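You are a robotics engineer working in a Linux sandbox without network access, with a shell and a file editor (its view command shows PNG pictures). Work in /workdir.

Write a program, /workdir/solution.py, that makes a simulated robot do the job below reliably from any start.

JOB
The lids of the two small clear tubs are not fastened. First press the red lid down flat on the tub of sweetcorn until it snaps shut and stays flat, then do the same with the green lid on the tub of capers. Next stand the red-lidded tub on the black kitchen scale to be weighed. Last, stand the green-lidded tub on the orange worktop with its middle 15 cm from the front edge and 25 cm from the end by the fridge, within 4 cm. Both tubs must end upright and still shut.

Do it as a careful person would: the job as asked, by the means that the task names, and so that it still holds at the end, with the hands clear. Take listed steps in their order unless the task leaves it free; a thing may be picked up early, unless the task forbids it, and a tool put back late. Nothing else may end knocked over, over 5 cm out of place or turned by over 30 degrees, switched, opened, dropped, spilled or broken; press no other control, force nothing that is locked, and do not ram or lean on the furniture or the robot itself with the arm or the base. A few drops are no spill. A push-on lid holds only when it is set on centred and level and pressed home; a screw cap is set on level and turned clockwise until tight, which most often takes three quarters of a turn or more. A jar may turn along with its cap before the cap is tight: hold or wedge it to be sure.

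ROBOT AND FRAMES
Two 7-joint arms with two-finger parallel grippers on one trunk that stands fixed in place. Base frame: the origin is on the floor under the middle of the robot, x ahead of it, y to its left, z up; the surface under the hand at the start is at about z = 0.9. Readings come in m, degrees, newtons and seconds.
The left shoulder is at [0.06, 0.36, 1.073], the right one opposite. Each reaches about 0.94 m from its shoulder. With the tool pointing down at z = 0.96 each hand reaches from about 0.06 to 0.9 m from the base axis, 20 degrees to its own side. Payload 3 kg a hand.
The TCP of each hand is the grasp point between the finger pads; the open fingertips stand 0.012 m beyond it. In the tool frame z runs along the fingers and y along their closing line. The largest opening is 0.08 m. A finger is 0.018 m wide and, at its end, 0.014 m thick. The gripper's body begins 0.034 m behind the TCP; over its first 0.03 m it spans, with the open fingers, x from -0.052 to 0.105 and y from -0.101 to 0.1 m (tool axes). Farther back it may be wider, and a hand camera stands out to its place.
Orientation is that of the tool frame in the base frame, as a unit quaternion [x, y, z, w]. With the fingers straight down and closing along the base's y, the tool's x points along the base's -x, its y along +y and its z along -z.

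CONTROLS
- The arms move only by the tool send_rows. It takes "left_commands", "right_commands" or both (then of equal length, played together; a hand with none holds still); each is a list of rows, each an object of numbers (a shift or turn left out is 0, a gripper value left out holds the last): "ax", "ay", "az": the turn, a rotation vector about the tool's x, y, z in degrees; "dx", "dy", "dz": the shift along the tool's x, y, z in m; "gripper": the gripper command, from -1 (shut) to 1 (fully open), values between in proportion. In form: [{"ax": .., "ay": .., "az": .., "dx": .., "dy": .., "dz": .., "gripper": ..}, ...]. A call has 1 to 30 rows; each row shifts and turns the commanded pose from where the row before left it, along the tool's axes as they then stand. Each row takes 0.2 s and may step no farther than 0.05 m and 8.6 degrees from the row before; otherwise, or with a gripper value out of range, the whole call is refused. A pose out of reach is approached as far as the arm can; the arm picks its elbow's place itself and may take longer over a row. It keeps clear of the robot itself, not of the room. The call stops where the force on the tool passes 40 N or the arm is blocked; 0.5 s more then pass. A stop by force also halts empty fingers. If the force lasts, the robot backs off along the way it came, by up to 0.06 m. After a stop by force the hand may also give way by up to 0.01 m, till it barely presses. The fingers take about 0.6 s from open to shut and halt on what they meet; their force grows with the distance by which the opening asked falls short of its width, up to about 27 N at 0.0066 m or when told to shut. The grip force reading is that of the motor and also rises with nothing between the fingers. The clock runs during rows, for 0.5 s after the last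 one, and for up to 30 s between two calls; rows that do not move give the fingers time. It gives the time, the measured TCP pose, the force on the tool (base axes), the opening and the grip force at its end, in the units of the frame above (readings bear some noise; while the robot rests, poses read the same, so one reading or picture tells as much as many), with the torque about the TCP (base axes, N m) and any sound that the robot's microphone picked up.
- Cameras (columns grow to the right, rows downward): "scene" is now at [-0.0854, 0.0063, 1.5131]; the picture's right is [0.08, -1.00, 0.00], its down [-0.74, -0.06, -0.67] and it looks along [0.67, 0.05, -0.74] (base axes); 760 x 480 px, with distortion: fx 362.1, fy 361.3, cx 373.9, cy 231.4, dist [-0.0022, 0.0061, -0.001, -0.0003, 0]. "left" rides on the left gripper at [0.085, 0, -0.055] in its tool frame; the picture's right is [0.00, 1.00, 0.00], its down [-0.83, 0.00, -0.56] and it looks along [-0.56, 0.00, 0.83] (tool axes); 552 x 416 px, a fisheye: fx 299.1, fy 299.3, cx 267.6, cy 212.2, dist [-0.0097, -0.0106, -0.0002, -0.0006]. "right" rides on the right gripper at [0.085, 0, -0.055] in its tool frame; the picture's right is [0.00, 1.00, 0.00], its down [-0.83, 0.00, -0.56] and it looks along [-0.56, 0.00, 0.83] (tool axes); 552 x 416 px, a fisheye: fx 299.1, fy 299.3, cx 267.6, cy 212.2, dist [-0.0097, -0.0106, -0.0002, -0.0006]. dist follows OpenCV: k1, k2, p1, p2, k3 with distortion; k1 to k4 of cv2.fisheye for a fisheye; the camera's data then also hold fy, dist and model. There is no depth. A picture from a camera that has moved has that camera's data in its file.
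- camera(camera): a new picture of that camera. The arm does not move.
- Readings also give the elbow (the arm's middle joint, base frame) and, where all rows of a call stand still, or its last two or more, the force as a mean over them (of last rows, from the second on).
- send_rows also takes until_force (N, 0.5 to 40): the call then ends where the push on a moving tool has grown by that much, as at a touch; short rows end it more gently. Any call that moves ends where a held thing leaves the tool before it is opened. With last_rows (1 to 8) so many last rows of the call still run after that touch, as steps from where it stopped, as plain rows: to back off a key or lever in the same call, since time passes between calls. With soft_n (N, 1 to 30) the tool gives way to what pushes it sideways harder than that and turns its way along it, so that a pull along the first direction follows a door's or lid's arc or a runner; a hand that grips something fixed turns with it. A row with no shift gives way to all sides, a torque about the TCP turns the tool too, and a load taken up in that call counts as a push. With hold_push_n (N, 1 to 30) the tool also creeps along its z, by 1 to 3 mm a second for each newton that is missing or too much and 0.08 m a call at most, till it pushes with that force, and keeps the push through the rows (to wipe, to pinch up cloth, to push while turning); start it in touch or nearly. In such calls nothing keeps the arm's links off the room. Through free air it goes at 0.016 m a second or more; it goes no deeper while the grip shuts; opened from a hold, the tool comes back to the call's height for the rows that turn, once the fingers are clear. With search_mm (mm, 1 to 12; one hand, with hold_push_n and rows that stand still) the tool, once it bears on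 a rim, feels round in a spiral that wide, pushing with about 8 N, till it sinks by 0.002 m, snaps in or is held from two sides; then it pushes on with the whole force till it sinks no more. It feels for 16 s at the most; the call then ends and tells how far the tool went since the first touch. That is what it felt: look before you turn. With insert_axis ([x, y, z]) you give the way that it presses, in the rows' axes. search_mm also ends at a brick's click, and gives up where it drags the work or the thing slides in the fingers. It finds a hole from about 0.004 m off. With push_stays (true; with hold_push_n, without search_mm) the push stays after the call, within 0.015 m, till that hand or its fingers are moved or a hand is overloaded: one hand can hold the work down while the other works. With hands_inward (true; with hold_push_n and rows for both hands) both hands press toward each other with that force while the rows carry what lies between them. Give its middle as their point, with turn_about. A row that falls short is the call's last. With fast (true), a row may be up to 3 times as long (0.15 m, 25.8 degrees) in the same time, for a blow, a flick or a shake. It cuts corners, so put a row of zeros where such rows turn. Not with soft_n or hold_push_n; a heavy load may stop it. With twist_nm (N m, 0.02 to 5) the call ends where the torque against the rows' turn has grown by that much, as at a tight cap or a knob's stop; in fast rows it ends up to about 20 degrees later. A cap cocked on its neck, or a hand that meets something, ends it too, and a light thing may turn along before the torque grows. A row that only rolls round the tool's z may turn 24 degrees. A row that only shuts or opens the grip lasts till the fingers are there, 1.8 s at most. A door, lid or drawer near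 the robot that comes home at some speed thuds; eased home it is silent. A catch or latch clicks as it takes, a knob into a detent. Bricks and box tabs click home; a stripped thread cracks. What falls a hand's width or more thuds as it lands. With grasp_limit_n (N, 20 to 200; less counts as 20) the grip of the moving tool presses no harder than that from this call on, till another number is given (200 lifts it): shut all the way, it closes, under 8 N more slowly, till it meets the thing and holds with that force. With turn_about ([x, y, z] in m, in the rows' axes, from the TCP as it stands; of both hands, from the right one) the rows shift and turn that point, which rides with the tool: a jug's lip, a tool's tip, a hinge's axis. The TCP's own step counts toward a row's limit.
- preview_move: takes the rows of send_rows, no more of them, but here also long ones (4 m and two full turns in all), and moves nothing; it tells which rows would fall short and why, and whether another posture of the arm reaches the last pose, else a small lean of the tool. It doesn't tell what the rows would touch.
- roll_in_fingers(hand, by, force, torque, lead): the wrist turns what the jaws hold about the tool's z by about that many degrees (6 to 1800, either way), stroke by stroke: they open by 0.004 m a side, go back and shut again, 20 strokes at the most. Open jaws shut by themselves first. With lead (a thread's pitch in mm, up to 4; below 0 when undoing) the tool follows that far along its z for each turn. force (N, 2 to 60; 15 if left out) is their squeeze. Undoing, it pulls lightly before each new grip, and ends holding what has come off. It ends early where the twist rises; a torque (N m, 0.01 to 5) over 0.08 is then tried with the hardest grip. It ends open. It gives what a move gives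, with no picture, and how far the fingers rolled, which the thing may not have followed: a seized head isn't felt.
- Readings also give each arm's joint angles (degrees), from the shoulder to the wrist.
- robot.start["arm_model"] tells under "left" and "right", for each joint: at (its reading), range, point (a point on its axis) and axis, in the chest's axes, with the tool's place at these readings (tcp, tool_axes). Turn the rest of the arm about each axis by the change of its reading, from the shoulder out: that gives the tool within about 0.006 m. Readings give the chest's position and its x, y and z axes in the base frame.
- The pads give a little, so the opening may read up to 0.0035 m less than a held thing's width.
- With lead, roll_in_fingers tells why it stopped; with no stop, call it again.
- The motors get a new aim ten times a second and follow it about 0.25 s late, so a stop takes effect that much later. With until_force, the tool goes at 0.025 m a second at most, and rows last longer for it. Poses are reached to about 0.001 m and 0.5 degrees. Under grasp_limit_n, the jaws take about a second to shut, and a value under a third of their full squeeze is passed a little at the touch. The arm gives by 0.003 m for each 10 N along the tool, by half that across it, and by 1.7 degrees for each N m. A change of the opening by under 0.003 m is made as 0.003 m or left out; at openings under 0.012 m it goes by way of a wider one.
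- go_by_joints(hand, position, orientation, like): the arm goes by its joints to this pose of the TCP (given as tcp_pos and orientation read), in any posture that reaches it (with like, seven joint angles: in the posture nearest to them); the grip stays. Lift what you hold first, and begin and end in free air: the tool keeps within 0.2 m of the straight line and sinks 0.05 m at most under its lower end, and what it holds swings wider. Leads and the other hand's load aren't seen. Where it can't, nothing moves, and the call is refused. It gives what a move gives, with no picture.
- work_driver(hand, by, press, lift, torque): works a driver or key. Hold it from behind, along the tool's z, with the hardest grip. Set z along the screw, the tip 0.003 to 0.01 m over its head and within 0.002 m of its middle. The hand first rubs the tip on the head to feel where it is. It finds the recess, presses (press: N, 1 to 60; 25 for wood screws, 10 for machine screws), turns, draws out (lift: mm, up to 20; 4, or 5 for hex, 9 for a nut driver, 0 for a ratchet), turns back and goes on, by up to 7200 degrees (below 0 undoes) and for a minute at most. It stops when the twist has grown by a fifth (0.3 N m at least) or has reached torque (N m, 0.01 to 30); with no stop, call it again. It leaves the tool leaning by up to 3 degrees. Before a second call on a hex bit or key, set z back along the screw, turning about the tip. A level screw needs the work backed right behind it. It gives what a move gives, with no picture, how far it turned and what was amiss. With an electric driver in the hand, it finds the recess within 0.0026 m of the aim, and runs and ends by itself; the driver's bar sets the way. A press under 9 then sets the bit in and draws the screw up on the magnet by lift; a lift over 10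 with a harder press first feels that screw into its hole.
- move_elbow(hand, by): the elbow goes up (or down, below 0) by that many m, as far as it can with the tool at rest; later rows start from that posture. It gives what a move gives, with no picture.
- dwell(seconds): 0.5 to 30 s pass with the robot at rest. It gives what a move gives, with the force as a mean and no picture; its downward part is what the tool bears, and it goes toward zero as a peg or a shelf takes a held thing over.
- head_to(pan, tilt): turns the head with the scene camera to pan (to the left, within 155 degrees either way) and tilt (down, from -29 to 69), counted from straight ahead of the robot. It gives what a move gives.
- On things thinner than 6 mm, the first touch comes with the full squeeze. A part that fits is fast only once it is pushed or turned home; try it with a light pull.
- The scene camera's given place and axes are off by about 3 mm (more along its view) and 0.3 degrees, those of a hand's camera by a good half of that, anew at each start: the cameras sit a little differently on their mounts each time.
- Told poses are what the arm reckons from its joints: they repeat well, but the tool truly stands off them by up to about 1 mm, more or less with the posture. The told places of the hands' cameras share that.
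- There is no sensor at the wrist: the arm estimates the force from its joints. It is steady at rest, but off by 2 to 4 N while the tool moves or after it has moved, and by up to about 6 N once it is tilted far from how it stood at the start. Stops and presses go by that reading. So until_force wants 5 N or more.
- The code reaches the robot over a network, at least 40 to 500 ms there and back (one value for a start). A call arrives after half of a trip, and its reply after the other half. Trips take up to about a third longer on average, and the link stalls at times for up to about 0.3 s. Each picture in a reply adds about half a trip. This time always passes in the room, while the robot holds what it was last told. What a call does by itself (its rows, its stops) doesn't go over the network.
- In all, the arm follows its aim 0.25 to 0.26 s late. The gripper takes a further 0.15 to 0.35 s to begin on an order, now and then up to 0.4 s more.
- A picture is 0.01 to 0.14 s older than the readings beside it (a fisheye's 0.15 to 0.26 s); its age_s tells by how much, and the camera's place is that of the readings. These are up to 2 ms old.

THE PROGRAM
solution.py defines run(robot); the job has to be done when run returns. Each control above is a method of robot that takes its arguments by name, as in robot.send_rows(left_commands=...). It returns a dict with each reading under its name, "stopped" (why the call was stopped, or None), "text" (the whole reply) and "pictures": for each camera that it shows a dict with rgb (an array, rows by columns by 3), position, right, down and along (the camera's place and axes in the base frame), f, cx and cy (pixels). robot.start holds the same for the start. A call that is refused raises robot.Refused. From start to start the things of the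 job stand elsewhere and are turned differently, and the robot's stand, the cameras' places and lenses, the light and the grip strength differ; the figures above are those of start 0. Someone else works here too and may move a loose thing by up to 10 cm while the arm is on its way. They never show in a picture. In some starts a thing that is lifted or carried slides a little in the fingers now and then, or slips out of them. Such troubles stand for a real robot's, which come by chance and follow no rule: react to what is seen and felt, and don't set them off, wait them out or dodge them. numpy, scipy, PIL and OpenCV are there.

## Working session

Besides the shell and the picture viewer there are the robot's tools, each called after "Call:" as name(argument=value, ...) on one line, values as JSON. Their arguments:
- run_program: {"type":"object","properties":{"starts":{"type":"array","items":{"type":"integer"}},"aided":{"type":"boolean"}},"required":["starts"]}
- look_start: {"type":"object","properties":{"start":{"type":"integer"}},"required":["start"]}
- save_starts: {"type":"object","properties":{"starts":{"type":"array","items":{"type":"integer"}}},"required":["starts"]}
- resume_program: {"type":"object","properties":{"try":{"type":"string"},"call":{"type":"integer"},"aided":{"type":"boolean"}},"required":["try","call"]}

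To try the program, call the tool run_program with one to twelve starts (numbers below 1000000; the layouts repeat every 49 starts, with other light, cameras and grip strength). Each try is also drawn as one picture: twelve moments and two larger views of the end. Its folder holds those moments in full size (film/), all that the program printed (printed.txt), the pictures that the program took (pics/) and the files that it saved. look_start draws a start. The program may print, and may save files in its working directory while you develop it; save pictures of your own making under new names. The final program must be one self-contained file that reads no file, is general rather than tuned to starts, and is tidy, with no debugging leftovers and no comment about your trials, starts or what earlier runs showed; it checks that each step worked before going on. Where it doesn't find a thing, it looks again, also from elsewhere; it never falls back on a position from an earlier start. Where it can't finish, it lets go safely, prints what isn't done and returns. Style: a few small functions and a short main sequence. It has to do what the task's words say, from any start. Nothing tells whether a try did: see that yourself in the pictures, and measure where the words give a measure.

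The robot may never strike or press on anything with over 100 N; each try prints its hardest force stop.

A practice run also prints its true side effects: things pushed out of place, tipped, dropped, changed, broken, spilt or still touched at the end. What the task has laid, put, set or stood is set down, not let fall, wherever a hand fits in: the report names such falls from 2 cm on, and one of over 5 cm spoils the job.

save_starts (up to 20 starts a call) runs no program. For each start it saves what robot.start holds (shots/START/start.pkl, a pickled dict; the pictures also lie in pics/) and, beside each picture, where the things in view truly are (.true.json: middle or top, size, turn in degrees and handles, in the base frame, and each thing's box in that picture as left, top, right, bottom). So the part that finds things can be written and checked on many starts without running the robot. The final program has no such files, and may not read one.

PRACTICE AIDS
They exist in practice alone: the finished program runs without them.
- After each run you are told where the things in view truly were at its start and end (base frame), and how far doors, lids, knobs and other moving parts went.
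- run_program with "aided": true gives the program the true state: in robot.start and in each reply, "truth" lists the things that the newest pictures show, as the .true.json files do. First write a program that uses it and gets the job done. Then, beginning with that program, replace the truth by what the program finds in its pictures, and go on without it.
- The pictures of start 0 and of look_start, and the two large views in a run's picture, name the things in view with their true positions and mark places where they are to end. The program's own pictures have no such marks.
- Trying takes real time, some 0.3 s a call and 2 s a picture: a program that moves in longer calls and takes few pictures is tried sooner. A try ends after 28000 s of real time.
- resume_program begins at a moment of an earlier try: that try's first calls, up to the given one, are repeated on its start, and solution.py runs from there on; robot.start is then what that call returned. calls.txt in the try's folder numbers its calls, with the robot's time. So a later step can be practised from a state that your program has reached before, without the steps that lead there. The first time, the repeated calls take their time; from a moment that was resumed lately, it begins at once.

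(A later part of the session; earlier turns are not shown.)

View /workdir/dev/m0.png

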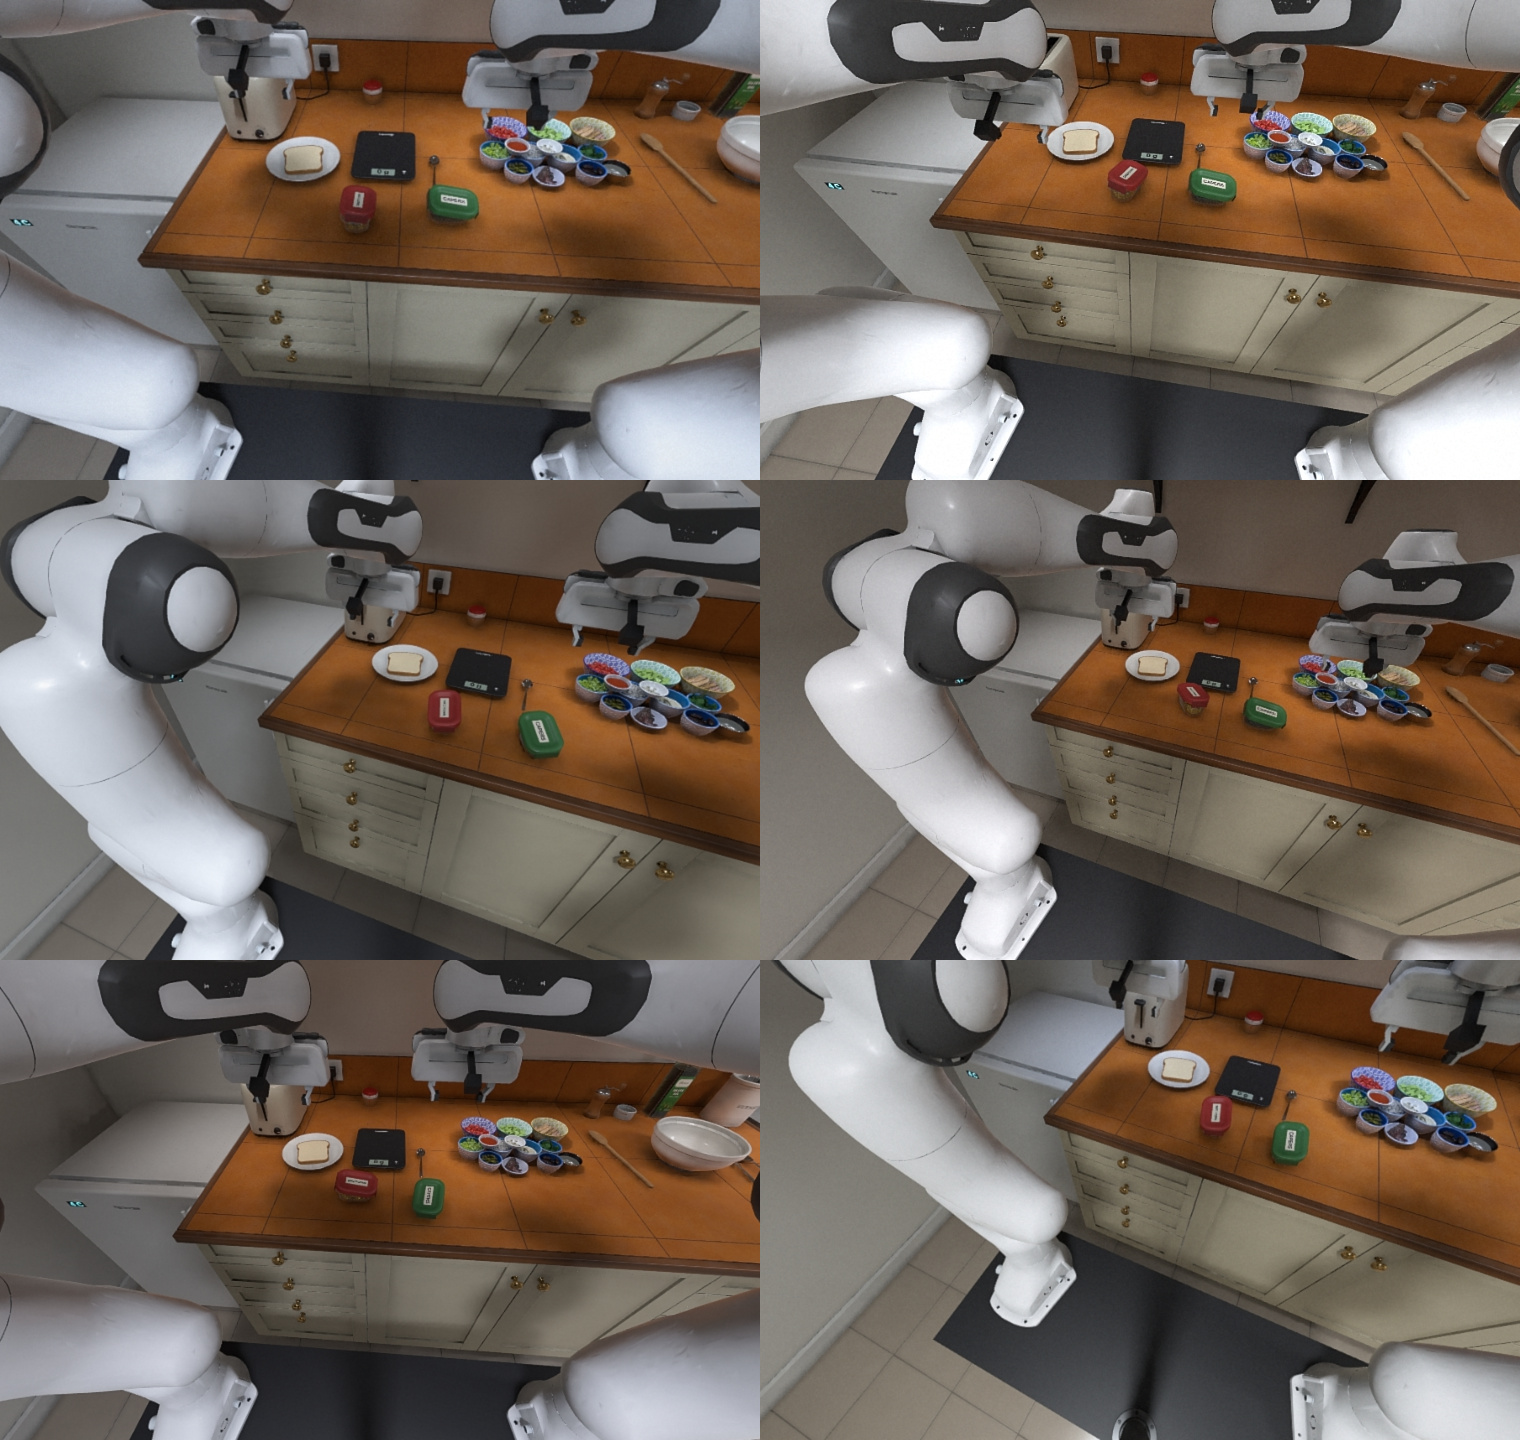

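View /workdir/dev/z.png

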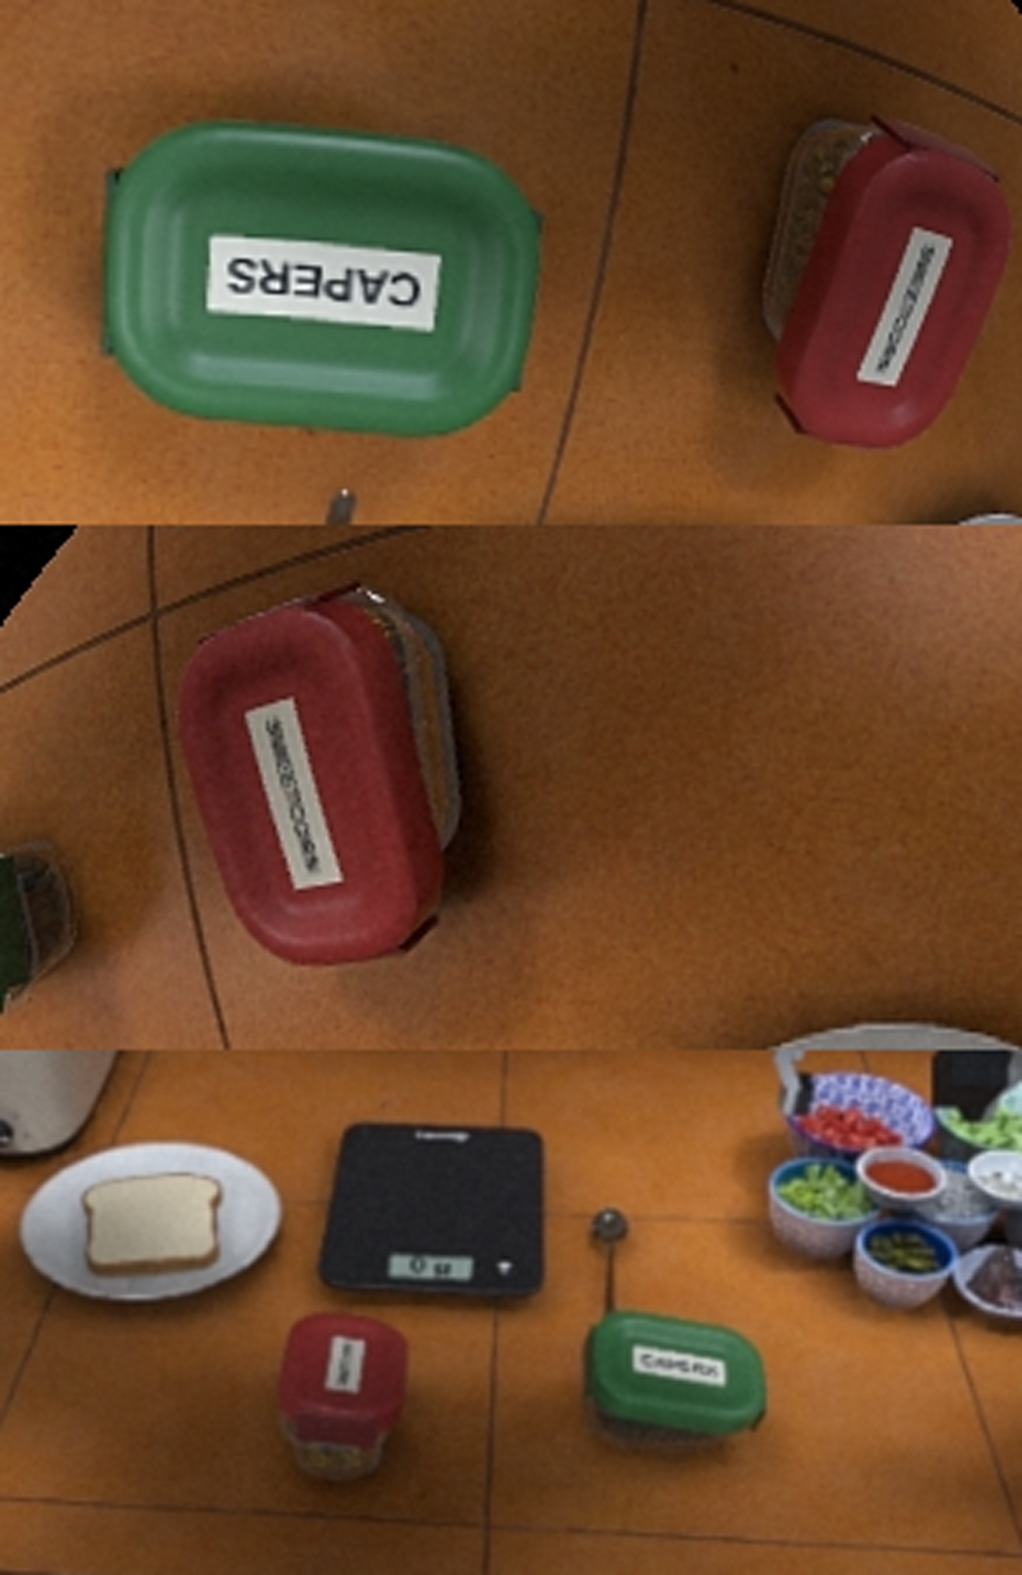

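```bash
cd /workdir; cat > dev/lib.py <<'E'
import numpy as np, cv2, pickle, json
from scipy.spatial.transform import Rotation as Rot

def down(yaw_deg, lean=0.0):
    """fingers down; yaw 0: camera towards the robot. lean>0 tips the fingers away from the camera side"""
    base = Rot.from_quat([0, 1, 0, 0])
    return Rot.from_euler('z', yaw_deg, degrees=True) * base * Rot.from_euler('y', -lean, degrees=True)

class Bot:
    def __init__(s, robot):
        s.r = robot; s.last = robot.start; s.n = 0; s.log = []
    def pose(s, h):
        return np.array(s.last[h + '_tcp_pos']), Rot.from_quat(s.last[h + '_orientation'])
    def rows(s, h, p1, R1, step=0.04, turn=8.0, grip=None):
        p0, R0 = s.pose(h)
        R1 = R0 if R1 is None else R1
        p1 = np.array(p1, float)
        rv = (R0.inv() * R1).as_rotvec(degrees=True)
        n = max(1, int(np.ceil(max(np.linalg.norm(p1 - p0) / step, np.linalg.norm(rv) / turn))))
        out = []
        for i in range(n):
            Ri = R0 * Rot.from_rotvec(rv * i / n, degrees=True)
            d = Ri.inv().apply((p1 - p0) / n)
            row = dict(dx=d[0], dy=d[1], dz=d[2], ax=rv[0] / n, ay=rv[1] / n, az=rv[2] / n)
            if grip is not None: row['gripper'] = grip
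            out.append({k: float(v) for k, v in row.items()})
        return out
    def send(s, h, rows, **kw):
        for i in range(0, len(rows), 30):
            s.last = s.r.send_rows(**{h + '_commands': rows[i:i + 30]}, **kw)
            if s.last['stopped']: break
        s.show(h)
        return s.last
    def show(s, h):
        L = s.last
        print(f"t={L['time']:.1f} {h} p={L[h+'_tcp_pos']} F={L[h+'_force']} T={L[h+'_ft_torque']} gap={L[h+'_finger_gap']} gf={L[h+'_grip_force']} stop={L['stopped']} pics={list(L.get('pictures',{}))}", {k:v for k,v in L.items() if 'sound' in k or 'hear' in k})
    def move(s, h, p, R=None, step=0.04, grip=None, **kw):
        return s.send(h, s.rows(h, p, R, step, grip=grip), **kw)
    def pic(s, cam, tag=''):
        r = s.r.camera(camera=cam)
        s.log.append((tag, cam, r))
        pickle.dump(s.log, open('log.pkl', 'wb'))
        if 'truth' in r: s.truth(r)
        return r
    def truth(s, r):
        T = r['truth']
        T = T if isinstance(T, list) else T.get('things', T)
        for t in T:
            if any(k in t['name'] for k in ('tub', 'lid')): print('    ', t)
E
cat > dev/e1.py <<'E'
def run(robot):
    b = Bot(robot)
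    print(robot.start['truth'])
    h = 'left'
    c = np.array([0.505, 0.09, 0.922])
    b.move(h, c + [0, 0, 0.13], down(0), grip=1)
    print(b.last['text'], b.last.keys())
    b.pic(h, 'top')
    b.move(h, c + [0.0, 0, 0.08], down(0))
    b.pic(h, 'top2')
    b.move(h, c + [-0.09, 0, 0.08], down(0, 35))
    b.pic(h, 'side')
    b.move(h, c + [0, 0.09, 0.10], down(-90, 35))
    b.pic(h, 'side2')
    b.move(h, c + [0, 0, 0.10], down(0), grip=-1)
    b.send(h, [{}]*3)
    b.pic(h, 'shut')
    b.move(h, c + [0, 0, 0.06], down(0))
    b.move(h, c + [0, 0, 0.01], down(0), step=0.004, until_force=6)
    print(b.last['text'])
    b.pic(h, 'touch')
    b.send(h, [{}]*10, hold_push_n=15)
    print(b.last['text'])
    b.pic(h, 'p15')
    b.send(h, [{}]*10, hold_push_n=28)
    print(b.last['text'])
    b.pic(h, 'p28')
    b.move(h, c + [0, 0, 0.10], down(0), grip=1)
    b.pic(h, 'after')
    b.move(h, c + [-0.09, 0, 0.08], down(0, 35))
    b.pic(h, 'side')
    b.move(h, c + [0, 0.09, 0.10], down(-90, 35))
    b.pic(h, 'side2')
    b.move(h, c + [0, 0.09, 0.20], down(0))
E
cat dev/lib.py dev/e1.py > solution.py
```

```text
(no output)
```

Call:
run_program(starts=[0], aided=true)

```text
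start 0: the program ran to its end; ended at 37 s after 25 calls; force stops 0; side effects: none; picture: runs/003_start0/film.png
truly, at the start (base frame, m): sweetcorn tub middle [0.505, 0.09, 0.922], turned 1.0 degrees; capers tub middle [0.53, -0.12, 0.922], turned -90.0 degrees; kitchen scale pan top [0.768, 0.04, 0.918], turned -90.0 degrees; left end of the worktop top [0.76, 0.22, 0.9], turned -90.0 degrees; lid middle [0.527, -0.127, 0.952], turned -89.0 degrees; gherkin piece middle [0.672, -0.294, 0.927], turned 126.0 degrees; gherkin piece middle [0.684, -0.287, 0.931], turned 54.0 degrees; gherkin piece middle [0.679, -0.309, 0.929], turned -108.0 degrees; slice of bread middle [0.709, 0.259, 0.913]; gherkin piece middle [0.697, -0.288, 0.93], turned 23.0 degrees; gherkin piece middle [0.689, -0.3, 0.928], turned -69.0 degrees; gherkin piece middle [0.668, -0.321, 0.922], turned -56.0 degrees; lid middle [0.512, 0.087, 0.952], turned 2.0 degrees; gherkin piece middle [0.674, -0.309, 0.919], turned -96.0 degrees; side plate middle [0.71, 0.26, 0.91], turned -90.0 degrees; gherkin piece middle [0.677, -0.329, 0.929], turned -19.0 degrees
truly, at the end (base frame, m): sweetcorn tub middle [0.505, 0.09, 0.922], turned 1.0 degrees; capers tub middle [0.53, -0.12, 0.922], turned -90.0 degrees; kitchen scale pan top [0.768, 0.04, 0.918], turned -90.0 degrees; left end of the worktop top [0.76, 0.22, 0.9], turned -90.0 degrees; lid middle [0.514, 0.086, 0.952], turned 2.0 degrees; lid middle [0.527, -0.127, 0.952], turned -89.0 degrees; gherkin piece middle [0.672, -0.294, 0.927], turned 126.0 degrees; gherkin piece middle [0.684, -0.287, 0.931], turned 54.0 degrees; gherkin piece middle [0.679, -0.309, 0.929], turned -108.0 degrees; gherkin piece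 middle [0.697, -0.288, 0.93], turned 23.0 degrees; gherkin piece middle [0.689, -0.3, 0.928], turned -69.0 degrees; gherkin piece middle [0.668, -0.321, 0.922], turned -56.0 degrees; gherkin piece middle [0.674, -0.309, 0.919], turned -96.0 degrees; gherkin piece middle [0.677, -0.329, 0.929], turned -19.0 degrees; gherkin bowl middle [0.685, -0.307, 0.92], turned -90.0 degrees; gherkin piece middle [0.703, -0.298, 0.927], turned 21.0 degrees
truly, parts that move: kitchen scale tare button slides from 0 (shut) to 2 (open) mm: -0 at the start, -0 to -0 on the way, -0 at the end; top left unit drawer slides from 0 (shut) to 475 (open) mm: 0 at the start, 0 to 0 on the way, 0 at the end
': -90.0, 'tilt': 0, 'foot_top_z': [0.9, 0.945]}
     {'name': 'lid', 'centre': [0.513, 0.087, 0.953], 'size': [0.115, 0.08, 0.017], 'yaw': 1.0, 'tilt': 0, 'foot_top_z': [0.944, 0.962]}
     {'name': 'lid', 'centre': [0.527, -0.127, 0.952], 'size': [0.115, 0.08, 0.017], 'yaw': -89.0, 'tilt': 12, 'foot_top_z': [0.929, 0.975]}
t=27.2 left p=[0.5044, 0.0905, 1.0109] F=[-0.2, 1.3, -2.5] T=[-0.31, 0.15, -0.03] gap=0.08 gf=0.1 stop=None pics=[] {}
     {'name': 'sweetcorn tub', 'centre': [0.505, 0.09, 0.922], 'size': [0.107, 0.072, 0.045], 'yaw': 1.0, 'tilt': 0, 'foot_top_z': [0.9, 0.945]}
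     {'name': 'capers tub', 'centre': [0.53, -0.12, 0.922], 'size': [0.107, 0.072, 0.045], 'yaw': -90.0, 'tilt': 0, 'foot_top_z': [0.9, 0.945]}
     {'name': 'lid', 'centre': [0.514, 0.086, 0.952], 'size': [0.115, 0.08, 0.017], 'yaw': 2.0, 'tilt': 13, 'foot_top_z': [0.928, 0.975]}
     {'name': 'lid', 'centre': [0.527, -0.127, 0.952], 'size': [0.115, 0.08, 0.017], 'yaw': -89.0, 'tilt': 12, 'foot_top_z': [0.929, 0.975]}
t=29.6 left p=[0.415, 0.0906, 1.0018] F=[1.0, -0.3, 0.3] T=[-0.24, 0.15, 0.0] gap=0.08 gf=0.0 stop=None pics=[] {}
     {'name': 'sweetcorn tub', 'centre': [0.505, 0.09, 0.922], 'size': [0.107, 0.072, 0.045], 'yaw': 1.0, 'tilt': 0, 'foot_top_z': [0.9, 0.945]}
     {'name': 'capers tub', 'centre': [0.53, -0.12, 0.922], 'size': [0.107, 0.072, 0.045], 'yaw': -90.0, 'tilt': 0, 'foot_top_z': [0.9, 0.945]}
     {'name': 'lid', 'centre': [0.514, 0.086, 0.952], 'size': [0.115, 0.08, 0.017], 'yaw': 2.0, 'tilt': 13, 'foot_top_z': [0.928, 0.975]}
     {'name': 'lid', 'centre': [0.527, -0.127, 0.952], 'size': [0.115, 0.08, 0.017], 'yaw': -89.0, 'tilt': 12, 'foot_top_z': [0.929, 0.975]}
t=33.3 left p=[0.505, 0.1797, 1.0214] F=[-0.3, 2.1, 0.4] T=[-0.47, -0.13, -0.16] gap=0.08 gf=0.1 stop=None pics=[] {}
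     {'name': 'sweetcorn tub', 'centre': [0.505, 0.09, 0.922], 'size': [0.107, 0.072, 0.045], 'yaw': 1.0, 'tilt': 0, 'foot_top_z': [0.9, 0.945]}
     {'name': 'capers tub', 'centre': [0.53, -0.12, 0.922], 'size': [0.107, 0.072, 0.045], 'yaw': -90.0, 'tilt': 0, 'foot_top_z': [0.9, 0.945]}
     {'name': 'lid', 'centre': [0.514, 0.086, 0.952], 'size': [0.115, 0.08, 0.017], 'yaw': 2.0, 'tilt': 13, 'foot_top_z': [0.928, 0.975]}
     {'name': 'lid', 'centre': [0.527, -0.127, 0.952], 'size': [0.115, 0.08, 0.017], 'yaw': -89.0, 'tilt': 12, 'foot_top_z': [0.929, 0.975]}
t=37.1 left p=[0.5053, 0.1793, 1.1222] F=[2.0, 0.7, -2.6] T=[-0.18, 0.36, 0.03] gap=0.08 gf=0.1 stop=None pics=[] {}
```

```bash
cd /workdir; ls -R runs/003_start0 | head -80; grep -v "gherkin" runs/003_start0/printed.txt | grep -v "capers" | grep -v "0.527, -0.127" | cut -c1-400; cat runs/003_start0/calls.txt | cut -c1-200
```

```text
runs/003_start0:
calls.txt
film
film.png
log.pkl
pics
printed.txt
solution.py

runs/003_start0/film:
00_0s.png
01_6s.png
02_6s.png
03_13s.png
04_13s.png
05_19s.png
06_19s.png
07_25s.png
08_25s.png
09_33s.png
10_33s.png
11_37s.png

runs/003_start0/pics:
000_left.json
000_left.png
000_right.json
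000_right.png
000_scene.json
000_scene.png
002_left.json
002_left.png
004_left.json
004_left.png
007_left.json
007_left.png
009_left.json
009_left.png
013_left.json
013_left.png
016_left.json
016_left.png
019_left.json
019_left.png
022_left.json
022_left.png
024_left.json
024_left.png
026_left.json
026_left.png
029_left.json
029_left.png
t=1.9 left p=[0.5042, 0.0905, 1.052] F=[0.5, 1.4, -2.0] T=[-0.28, 0.02, -0.06] gap=0.08 gf=0.0 stop=None pics=[] {}
time: 1.9
left_tcp_pos: [0.5042, 0.0905, 1.052]
left_orientation: [0.0, 1.0, 0.001, 0.0]
left_force: [0.5, 1.4, -2.0]
left_ft_torque: [-0.28, 0.02, -0.06]
left_finger_gap: 0.08
left_grip_force: 0.0
left_joint angles: [15.5, -3.7, 15.6, 125.7, 1.0, 58.0, 30.5]
left_elbow: [0.1109, 0.323, 1.393]
right_tcp_pos: [0.53, -0.2052, 1.1542]
right_orientation: [0.001, 1.0, 0.0, 0.001]
right_force: [-0.3, 0.5, -0.1]
right_ft_torque: [-0.04, 0.0, 0.03]
right_finger_gap: 0.08
right_grip_force: 0.1
right_joint angles: [10.3, -12.0, 7.3, 119.6, 1.6, 72.2, 17.0]
right_elbow: [0.072, -0.347, 1.399]
left joints allow a turn about the tool's z of: [240.0, -90.0]
chest position: [-0.0001, 0.0001, 1.0729]
chest axes: [[1.0, 0.0, 0.0], [0.0, 1.0, -0.0001], [0.0, 0.0001, 1.0]]
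head pan, tilt: [4.6, 47.9] dict_keys(['stopped', 'text', 'time', 'left_tcp_pos', 'left_orientation', 'left_force', 'left_ft_torque', 'left_finger_gap', 'left_grip_force', 'left_joint angles', 'left_elbow', 'right_tcp_pos', 'right_orientation', 'right_force', 'right_ft_torque', 'right_finger_gap', 'right_grip_force', 'right_joint angles', 'right_elbow', "left joints allow a turn about the tool's z
     {'name': 'sweetcorn tub', 'centre': [0.505, 0.09, 0.922], 'size': [0.107, 0.072, 0.045], 'yaw': 1.0, 'tilt': 0, 'foot_top_z': [0.9, 0.945]}
     {'name': 'lid', 'centre': [0.512, 0.087, 0.952], 'size': [0.115, 0.08, 0.017], 'yaw': 2.0, 'tilt': 12, 'foot_top_z': [0.929, 0.975]}
t=3.5 left p=[0.5052, 0.0894, 1.0023] F=[-0.4, 0.6, 0.1] T=[-0.1, 0.01, 0.25] gap=0.08 gf=0.1 stop=None pics=[] {}
     {'name': 'sweetcorn tub', 'centre': [0.505, 0.09, 0.922], 'size': [0.107, 0.072, 0.045], 'yaw': 1.0, 'tilt': 0, 'foot_top_z': [0.9, 0.945]}
     {'name': 'lid', 'centre': [0.512, 0.087, 0.952], 'size': [0.115, 0.08, 0.017], 'yaw': 2.0, 'tilt': 12, 'foot_top_z': [0.929, 0.975]}
t=5.9 left p=[0.4148, 0.0904, 1.0012] F=[-2.7, -1.8, -1.4] T=[-0.09, -0.17, 0.16] gap=0.08 gf=0.0 stop=None pics=[] {}
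     {'name': 'sweetcorn tub', 'centre': [0.505, 0.09, 0.922], 'size': [0.107, 0.072, 0.045], 'yaw': 1.0, 'tilt': 0, 'foot_top_z': [0.9, 0.945]}
     {'name': 'lid', 'centre': [0.512, 0.087, 0.952], 'size': [0.115, 0.08, 0.017], 'yaw': 2.0, 'tilt': 12, 'foot_top_z': [0.929, 0.975]}
t=9.6 left p=[0.5055, 0.18, 1.0225] F=[-0.3, -0.4, -0.2] T=[-0.23, -0.06, 0.03] gap=0.08 gf=0.0 stop=None pics=[] {}
     {'name': 'sweetcorn tub', 'centre': [0.505, 0.09, 0.922], 'size': [0.107, 0.072, 0.045], 'yaw': 1.0, 'tilt': 0, 'foot_top_z': [0.9, 0.945]}
     {'name': 'lid', 'centre': [0.512, 0.087, 0.952], 'size': [0.115, 0.08, 0.017], 'yaw': 2.0, 'tilt': 12, 'foot_top_z': [0.929, 0.975]}
t=13.4 left p=[0.5055, 0.0891, 1.0215] F=[-1.9, 1.5, -0.6] T=[-0.41, -0.22, 0.03] gap=0.0 gf=21.0 stop=None pics=[] {}
t=14.8 left p=[0.5055, 0.0891, 1.0215] F=[-2.0, 1.8, -0.4] T=[-0.42, -0.24, 0.04] gap=0.0 gf=20.4 stop=None pics=[] {}
     {'name': 'sweetcorn tub', 'centre': [0.505, 0.09, 0.922], 'size': [0.107, 0.072, 0.045], 'yaw': 1.0, 'tilt': 0, 'foot_top_z': [0.9, 0.945]}
     {'name': 'lid', 'centre': [0.512, 0.087, 0.952], 'size': [0.115, 0.08, 0.017], 'yaw': 2.0, 'tilt': 12, 'foot_top_z': [0.929, 0.975]}
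t=16.5 left p=[0.5051, 0.0907, 0.9816] F=[-0.8, 0.8, -0.7] T=[-0.33, -0.07, -0.04] gap=0.0 gf=20.9 stop=None pics=[] {}
t=18.4 left p=[0.505, 0.0905, 0.9698] F=[-0.1, 0.5, 2.4] T=[-0.48, -0.07, -0.12] gap=0.0 gf=21.2 stop=stopped in row 5 (left hand): the force on the tool changed by as much as was asked; the commanded pose now lies on the row's line, as far along as the tool got pics=[] {}
time: 18.4
left_tcp_pos: [0.505, 0.0905, 0.9698]
left_orientation: [-0.003, 1.0, 0.002, -0.002]
left_force: [-0.1, 0.5, 2.4]
left_ft_torque: [-0.48, -0.07, -0.12]
left_finger_gap: 0.0
left_grip_force: 21.2
left_joint angles: [81.9, 4.9, -51.0, 130.8, 5.2, 46.5, 27.8]
left_elbow: [0.1349, 0.291, 1.3829]
right_tcp_pos: [0.53, -0.2053, 1.1542]
right_orientation: [0.001, 1.0, 0.001, 0.001]
right_force: [-1.4, 1.0, 1.0]
right_ft_torque: [-0.02, -0.11, -0.05]
right_finger_gap: 0.08
right_grip_force: 0.0
right_joint angles: [10.3, -12.0, 7.3, 119.6, 1.6, 72.2, 17.0]
right_elbow: [0.072, -0.347, 1.399]
left joints allow a turn about the tool's z of: [230.0, -120.0]
chest position: [-0.0001, -0.0, 1.0729]
chest axes: [[1.0, 0.0, 0.0], [0.0, 1.0, 0.0], [0.0, 0.0, 1.0]]
head pan, tilt: [4.6, 47.9]
stopped in row 5 (left hand): the force on the tool changed by as much as was asked; the commanded pose now lies on the row's line, as far along as the tool got
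     {'name': 'sweetcorn tub', 'centre': [0.505, 0.09, 0.922], 'size': [0.107, 0.072, 0.045], 'yaw': 1.0, 'tilt': 0, 'foot_top_z': [0.9, 0.945]}
     {'name': 'lid', 'centre': [0.512, 0.088, 0.953], 'size': [0.115, 0.08, 0.017], 'yaw': 2.0, 'tilt': 0, 'foot_top_z': [0.944, 0.962]}
t=21.8 left p=[0.5057, 0.0899, 0.9695] F=[-1.9, 3.6, 15.2] T=[-0.39, 0.06, 0.0] gap=0.0 gf=21.2 stop=None pics=[] {}
time: 21.8
left_tcp_pos: [0.5057, 0.0899, 0.9695]
left_orientation: [0.0, 1.0, -0.001, 0.0]
left_force: [-1.9, 3.6, 15.2]
left_mean force: [-2.25, 3.67, 14.09]
left_ft_torque: [-0.39, 0.06, 0.0]
left_finger_gap: 0.0
left_grip_force: 21.2
left_joint angles: [81.7, 5.0, -50.8, 130.8, 5.5, 46.1, 27.1]
left_elbow: [0.1351, 0.2899, 1.3831]
right_tcp_pos: [0.5297, -0.2053, 1.1544]
right_orientation: [0.001, 1.0, 0.001, 0.001]
right_force: [-1.5, 1.3, 1.1]
right_mean force: [-1.39, 1.16, 1.07]
right_ft_torque: [-0.03, -0.11, -0.05]
right_finger_gap: 0.08
right_grip_force: 0.1
right_joint angles: [10.3, -12.0, 7.3, 119.6, 1.6, 72.2, 17.0]
right_elbow: [0.072, -0.347, 1.399]
left joints allow a turn about the tool's z of: [230.0, -120.0]
chest position: [-0.0004, -0.0, 1.0729]
chest axes: [[1.0, 0.0, 0.0003], [0.0, 1.0, 0.0], [-0.0003, 0.0, 1.0]]
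head pan, tilt: [4.6, 47.9]
     {'name': 'sweetcorn tub', 'centre': [0.505, 0.09, 0.922], 'size': [0.107, 0.072, 0.045], 'yaw': 1.0, 'tilt': 0, 'foot_top_z': [0.9, 0.945]}
     {'name': 'lid', 'centre': [0.512, 0.087, 0.953], 'size': [0.115, 0.08, 0.017], 'yaw': 1.0, 'tilt': 0, 'foot_top_z': [0.944, 0.962]}
t=25.0 left p=[0.5061, 0.0896, 0.9694] F=[-3.9, 5.0, 29.7] T=[-0.37, 0.13, -0.03] gap=0.0 gf=21.4 stop=None pics=[] {}
time: 25.0
left_tcp_pos: [0.5061, 0.0896, 0.9694]
left_orientation: [0.001, 1.0, -0.003, 0.001]
left_force: [-3.9, 5.0, 29.7]
left_mean force: [-3.29, 4.55, 27.23]
left_ft_torque: [-0.37, 0.13, -0.03]
left_finger_gap: 0.0
left_grip_force: 21.4
left_joint angles: [81.5, 5.1, -50.6, 130.8, 5.8, 45.9, 26.9]
left_elbow: [0.1351, 0.2899, 1.3831]
right_tcp_pos: [0.5294, -0.2051, 1.1543]
right_orientation: [0.001, 1.0, 0.001, 0.001]
right_force: [-1.5, 1.1, 1.2]
right_mean force: [-1.38, 1.16, 1.06]
right_ft_torque: [-0.01, -0.12, -0.06]
right_finger_gap: 0.08
right_grip_force: 0.0
right_joint angles: [10.3, -12.0, 7.3, 119.6, 1.6, 72.2, 17.0]
right_elbow: [0.072, -0.347, 1.399]
left joints allow a turn about the tool's z of: [230.0, -120.0]
chest position: [-0.0006, -0.0, 1.073]
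chest axes: [[1.0, 0.0, 0.0006], [0.0, 1.0, 0.0], [-0.0006, 0.0, 1.0]]
head pan, tilt: [4.6, 47.9]
     {'name': 'sweetcorn tub', 'centre': [0.505, 0.09, 0.922], 'size': [0.107, 0.072, 0.045], 'yaw': 1.0, 'tilt': 0, 'foot_top_z': [0.9, 0.945]}
     {'name': 'lid', 'centre': [0.513, 0.087, 0.953], 'size': [0.115, 0.08, 0.017], 'yaw': 1.0, 'tilt': 0, 'foot_top_z': [0.944, 0.962]}
t=27.2 left p=[0.5044, 0.0905, 1.0109] F=[-0.2, 1.3, -2.5] T=[-0.31, 0.15, -0.03] gap=0.08 gf=0.1 stop=None pics=[] {}
     {'name': 'sweetcorn tub', 'centre': [0.505, 0.09, 0.922], 'size': [0.107, 0.072, 0.045], 'yaw': 1.0, 'tilt': 0, 'foot_top_z': [0.9, 0.945]}
     {'name': 'lid', 'centre': [0.514, 0.086, 0.952], 'size': [0.115, 0.08, 0.017], 'yaw': 2.0, 'tilt': 13, 'foot_top_z': [0.928, 0.975]}
t=29.6 left p=[0.415, 0.0906, 1.0018] F=[1.0, -0.3, 0.3] T=[-0.24, 0.15, 0.0] gap=0.08 gf=0.0 stop=None pics=[] {}
     {'name': 'sweetcorn tub', 'centre': [0.505, 0.09, 0.922], 'size': [0.107, 0.072, 0.045], 'yaw': 1.0, 'tilt': 0, 'foot_top_z': [0.9, 0.945]}
     {'name': 'lid', 'centre': [0.514, 0.086, 0.952], 'size': [0.115, 0.08, 0.017], 'yaw': 2.0, 'tilt': 13, 'foot_top_z': [0.928, 0.975]}
t=33.3 left p=[0.505, 0.1797, 1.0214] F=[-0.3, 2.1, 0.4] T=[-0.47, -0.13, -0.16] gap=0.08 gf=0.1 stop=None pics=[] {}
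     {'name': 'sweetcorn tub', 'centre': [0.505, 0.09, 0.922], 'size': [0.107, 0.072, 0.045], 'yaw': 1.0, 'tilt': 0, 'foot_top_z': [0.9, 0.945]}
     {'name': 'lid', 'centre': [0.514, 0.086, 0.952], 'size': [0.115, 0.08, 0.017], 'yaw': 2.0, 'tilt': 13, 'foot_top_z': [0.928, 0.975]}
t=37.1 left p=[0.5053, 0.1793, 1.1222] F=[2.0, 0.7, -2.6] T=[-0.18, 0.36, 0.03] gap=0.08 gf=0.1 stop=None pics=[] {}
1 1.9 s send_rows
2 2.2 s camera
3 3.5 s send_rows
4 3.9 s camera
5 5.9 s send_rows
6 6.2 s camera
7 9.6 s send_rows
8 9.9 s camera
9 13.4 s send_rows
10 14.8 s send_rows
11 15.2 s camera
12 16.5 s send_rows
13 18.4 s send_rows
14 18.8 s camera
15 21.8 s send_rows
16 22.1 s camera
17 25.0 s send_rows
18 25.4 s camera
19 27.2 s send_rows
20 27.6 s camera
21 29.6 s send_rows
22 29.9 s camera
23 33.3 s send_rows
24 33.6 s camera
25 37.1 s send_rows
```

View /workdir/runs/003_start0/film.png

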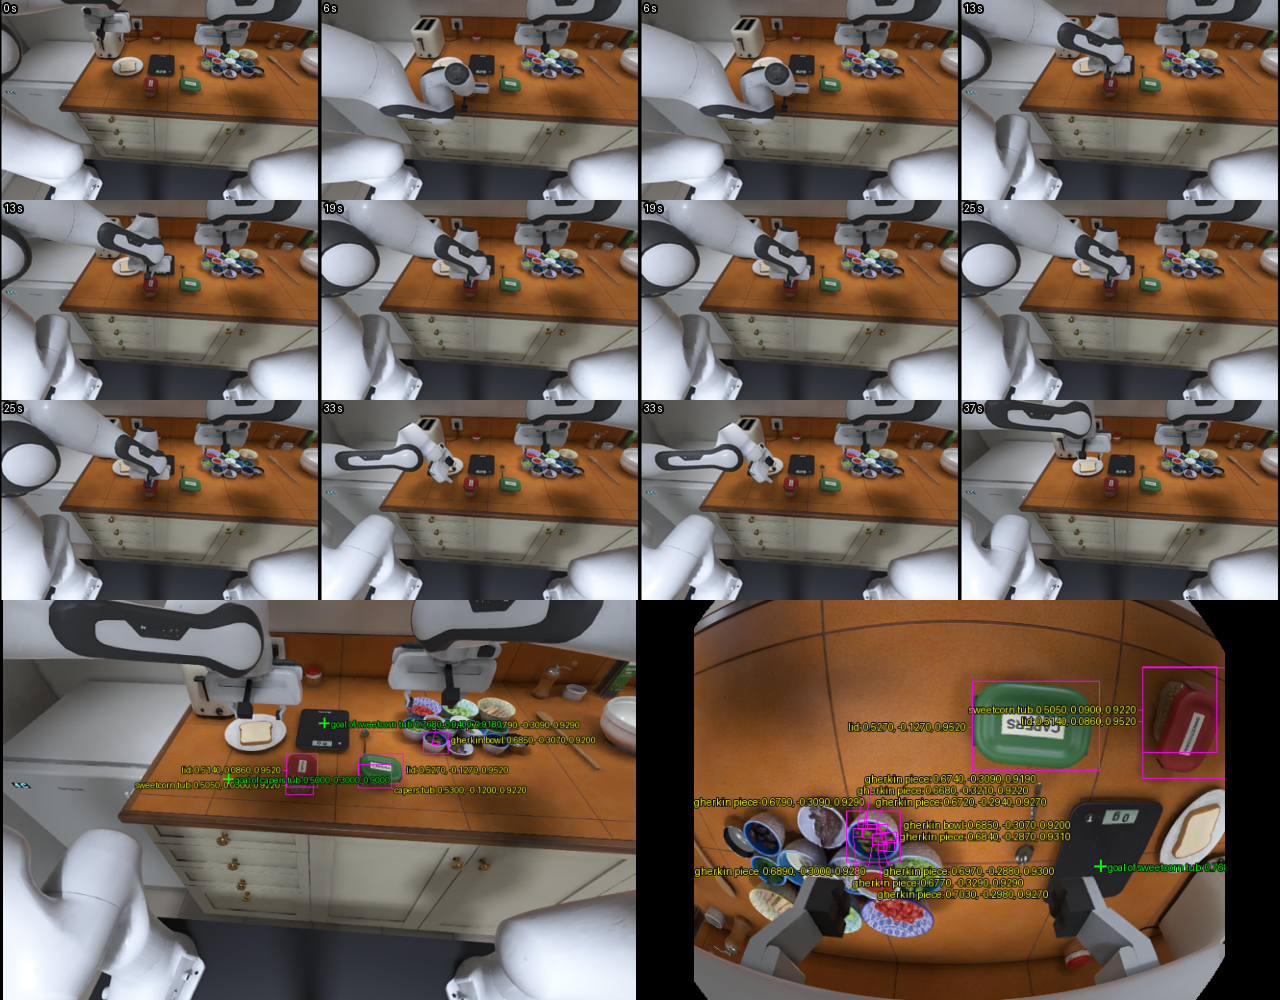

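```bash
cd /workdir; python3 - <<'E'
import cv2,numpy as np,glob
f=sorted(glob.glob('runs/003_start0/pics/*_left.png'))[1:]
ims=[cv2.imread(x) for x in f]
ims+= [np.zeros_like(ims[0])]*(12-len(ims))
cv2.imwrite('dev/m.png',np.vstack([np.hstack(ims[i:i+3]) for i in (0,3,6,9)]))
cv2.imwrite('dev/z.png',np.vstack([cv2.resize(ims[i][60:340,80:470],None,fx=2.7,fy=2.7,interpolation=cv2.INTER_CUBIC) for i in (2,3)]))
E
```

```text
(no output)
```

View /workdir/dev/m.png

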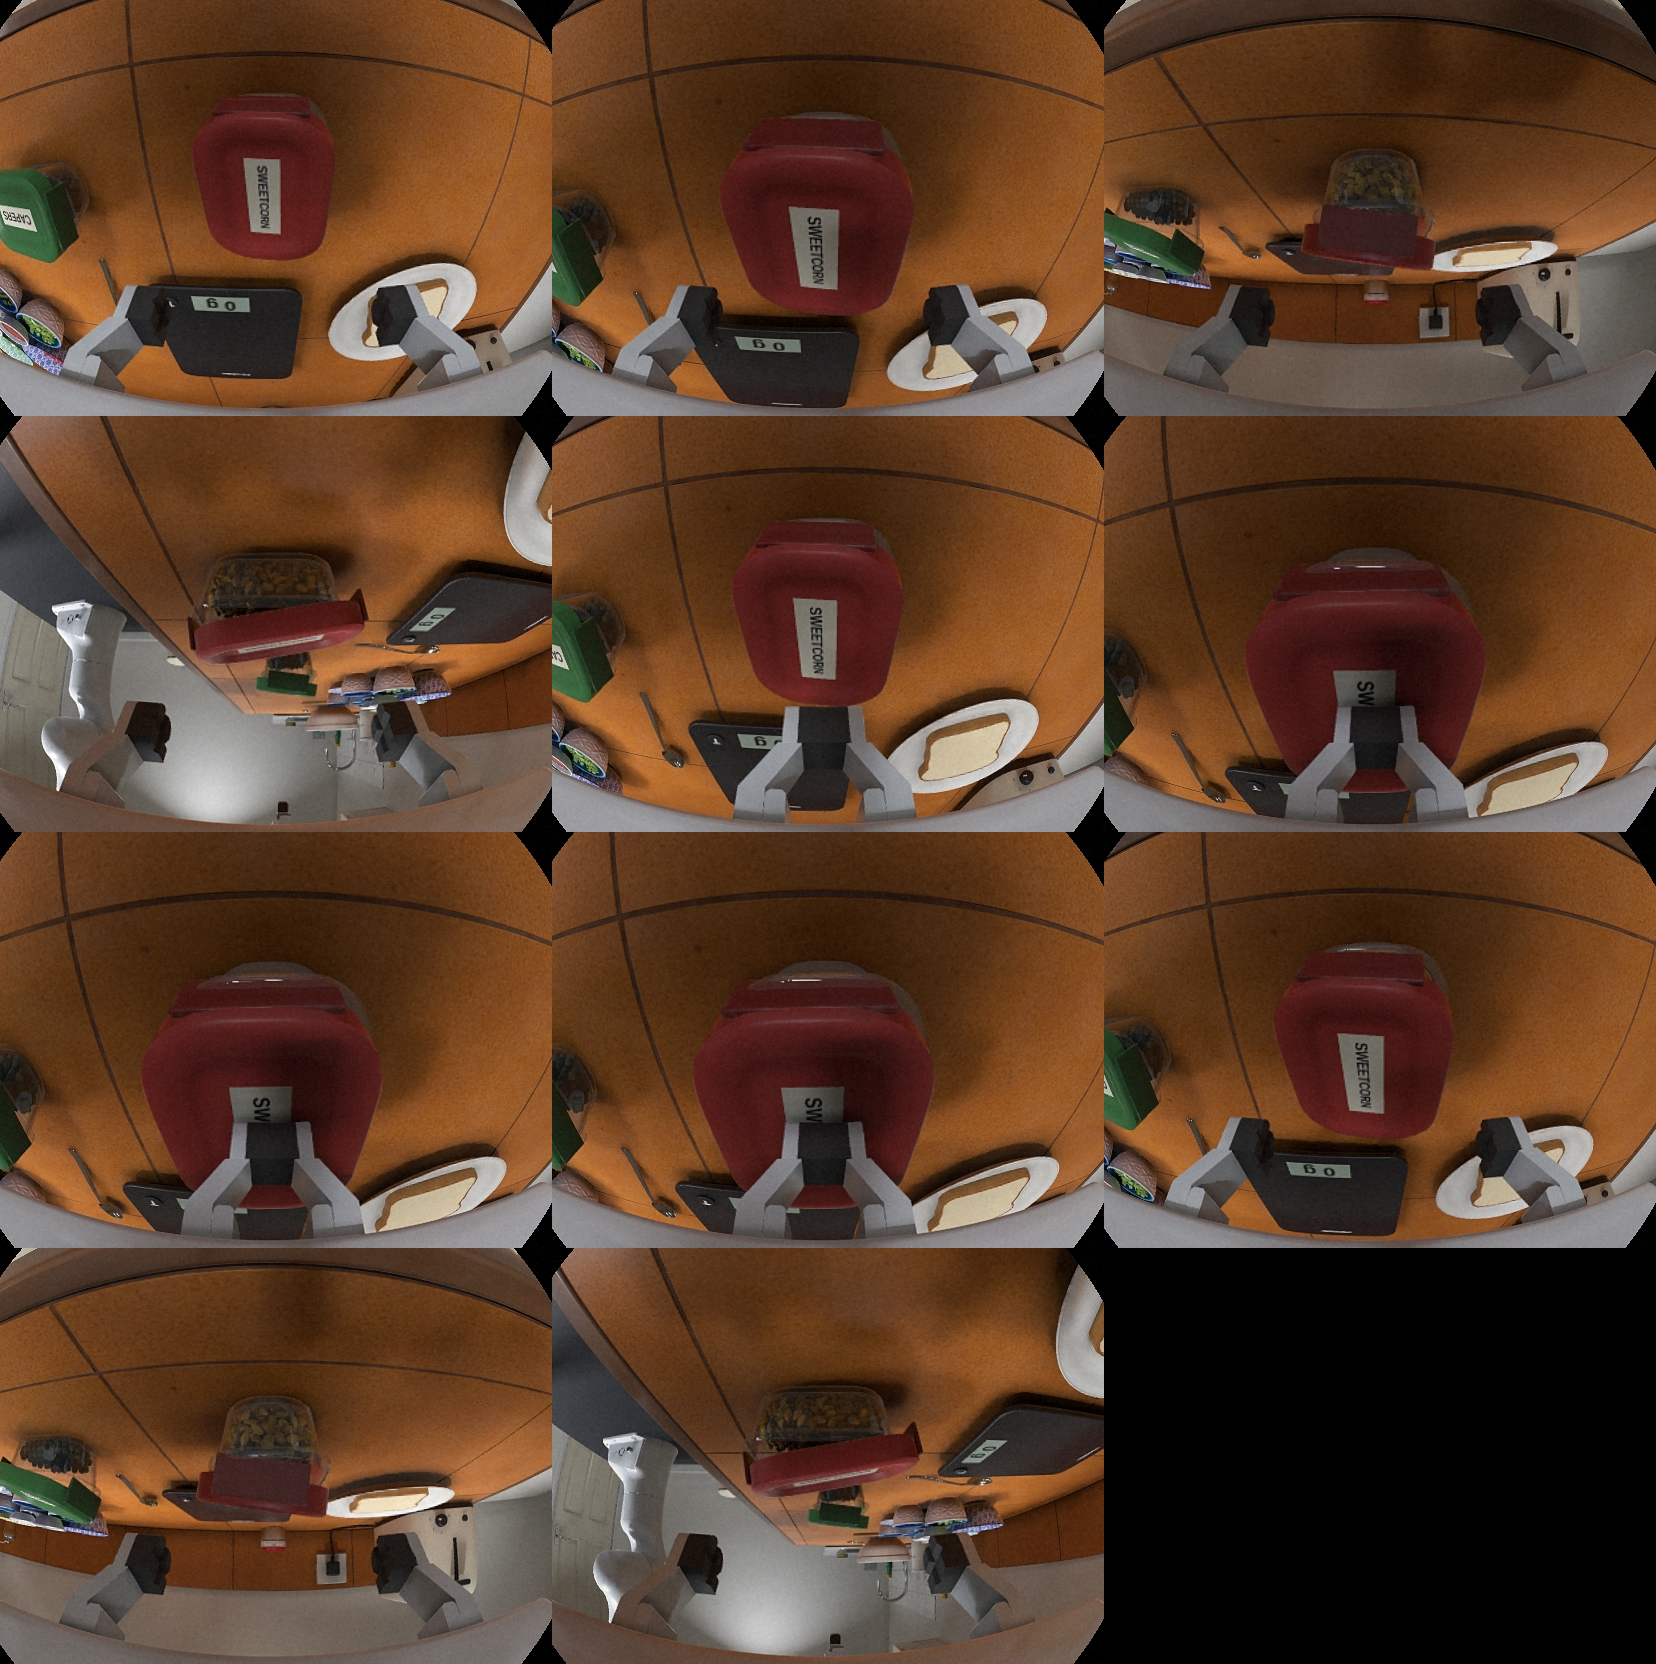

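```bash
cd /workdir; python3 - <<'E'
import re
s=open('dev/lib.py').read()
s=s[:s.index('    def truth(s, r):')]+'''    def truth(s, r):
        T = r['truth']
        T = T if isinstance(T, list) else T.get('things', T)
        print('      ', ' | '.join(f"{t['name'][:5]} {t['centre']} y{t['yaw']} t{t['tilt']}" for t in T if any(k in t['name'] for k in ('tub', 'lid'))))
'''
s=s.replace("""{k:v for k,v in L.items() if 'sound' in k or 'hear' in k})""","""[l for l in L['text'].split('\\n') if not l.startswith(('time','left','right','chest','head','stopped'))])
        if 'truth' in L: s.truth(L)""")
open('dev/lib.py','w').write(s)
E
cat > dev/e2.py <<'E'
def run(robot):
    b = Bot(robot)
    for h, c, yaw, mode in (('left', [0.505, 0.09, 0], 1, 'drag'), ('right', [0.53, -0.12, 0], -90, 'push')):
        c = np.array(c); Z = Rot.from_euler('z', yaw, degrees=True)
        P = lambda x, y, z: c + Z.apply([x, y, z])
        R = down(0)
        b.move(h, P(0, 0, 1.05), R, grip=-1)
        b.pic(h, 'top')
        if mode == 'drag':
            b.move(h, P(0.03, -0.013, 0.985), R)
            b.move(h, P(0.03, -0.013, 0.95), R, step=0.004, until_force=5)
            z = b.pose(h)[0][2]
            for k in range(1, 5):
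                b.move(h, P(0.03 - 0.003 * k, -0.013 + 0.0015 * k, b.pose(h)[0][2]), R, step=0.001, hold_push_n=4)
            b.pic(h, 'dragged')
        else:
            b.move(h, P(0.085, -0.003, 0.99), R)
            b.move(h, P(0.085, -0.003, 0.95), R, step=0.01)
            for k in range(1, 7):
                b.move(h, P(0.085 - 0.004 * k, -0.003, 0.95), R, step=0.002)
            b.pic(h, 'pushed')
            b.move(h, P(0.07, -0.003, 1.0), R)
            b.move(h, P(0.0, -0.07, 1.0), R)
            b.move(h, P(0.0, -0.07, 0.95), R, step=0.01)
            for k in range(1, 7):
                b.move(h, P(0, -0.07 + 0.004 * k, 0.95), R, step=0.002)
            b.pic(h, 'pushed')
        p = b.pose(h)[0]; p[2] = 1.0
        b.move(h, p, R)
        b.move(h, P(0, 0, 1.0), R)
        b.pic(h, 'between')
        b.move(h, P(0, 0, 0.98), R)
        b.move(h, P(0, 0, 0.945), R, step=0.004, until_force=6)
        for f in (10, 18, 28):
            b.send(h, [{}]*8, hold_push_n=f)
        b.move(h, P(0, 0, 1.03), R, grip=1)
        b.pic(h, 'after')
        b.move(h, c + [-0.09, 0, 1.0], down(0, 35))
        b.pic(h, 'side')
        b.move(h, [0.5, 0.3 if h == 'left' else -0.3, 1.15], R)
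E
cat dev/lib.py dev/e2.py > solution.py
```

```text
(no output)
```

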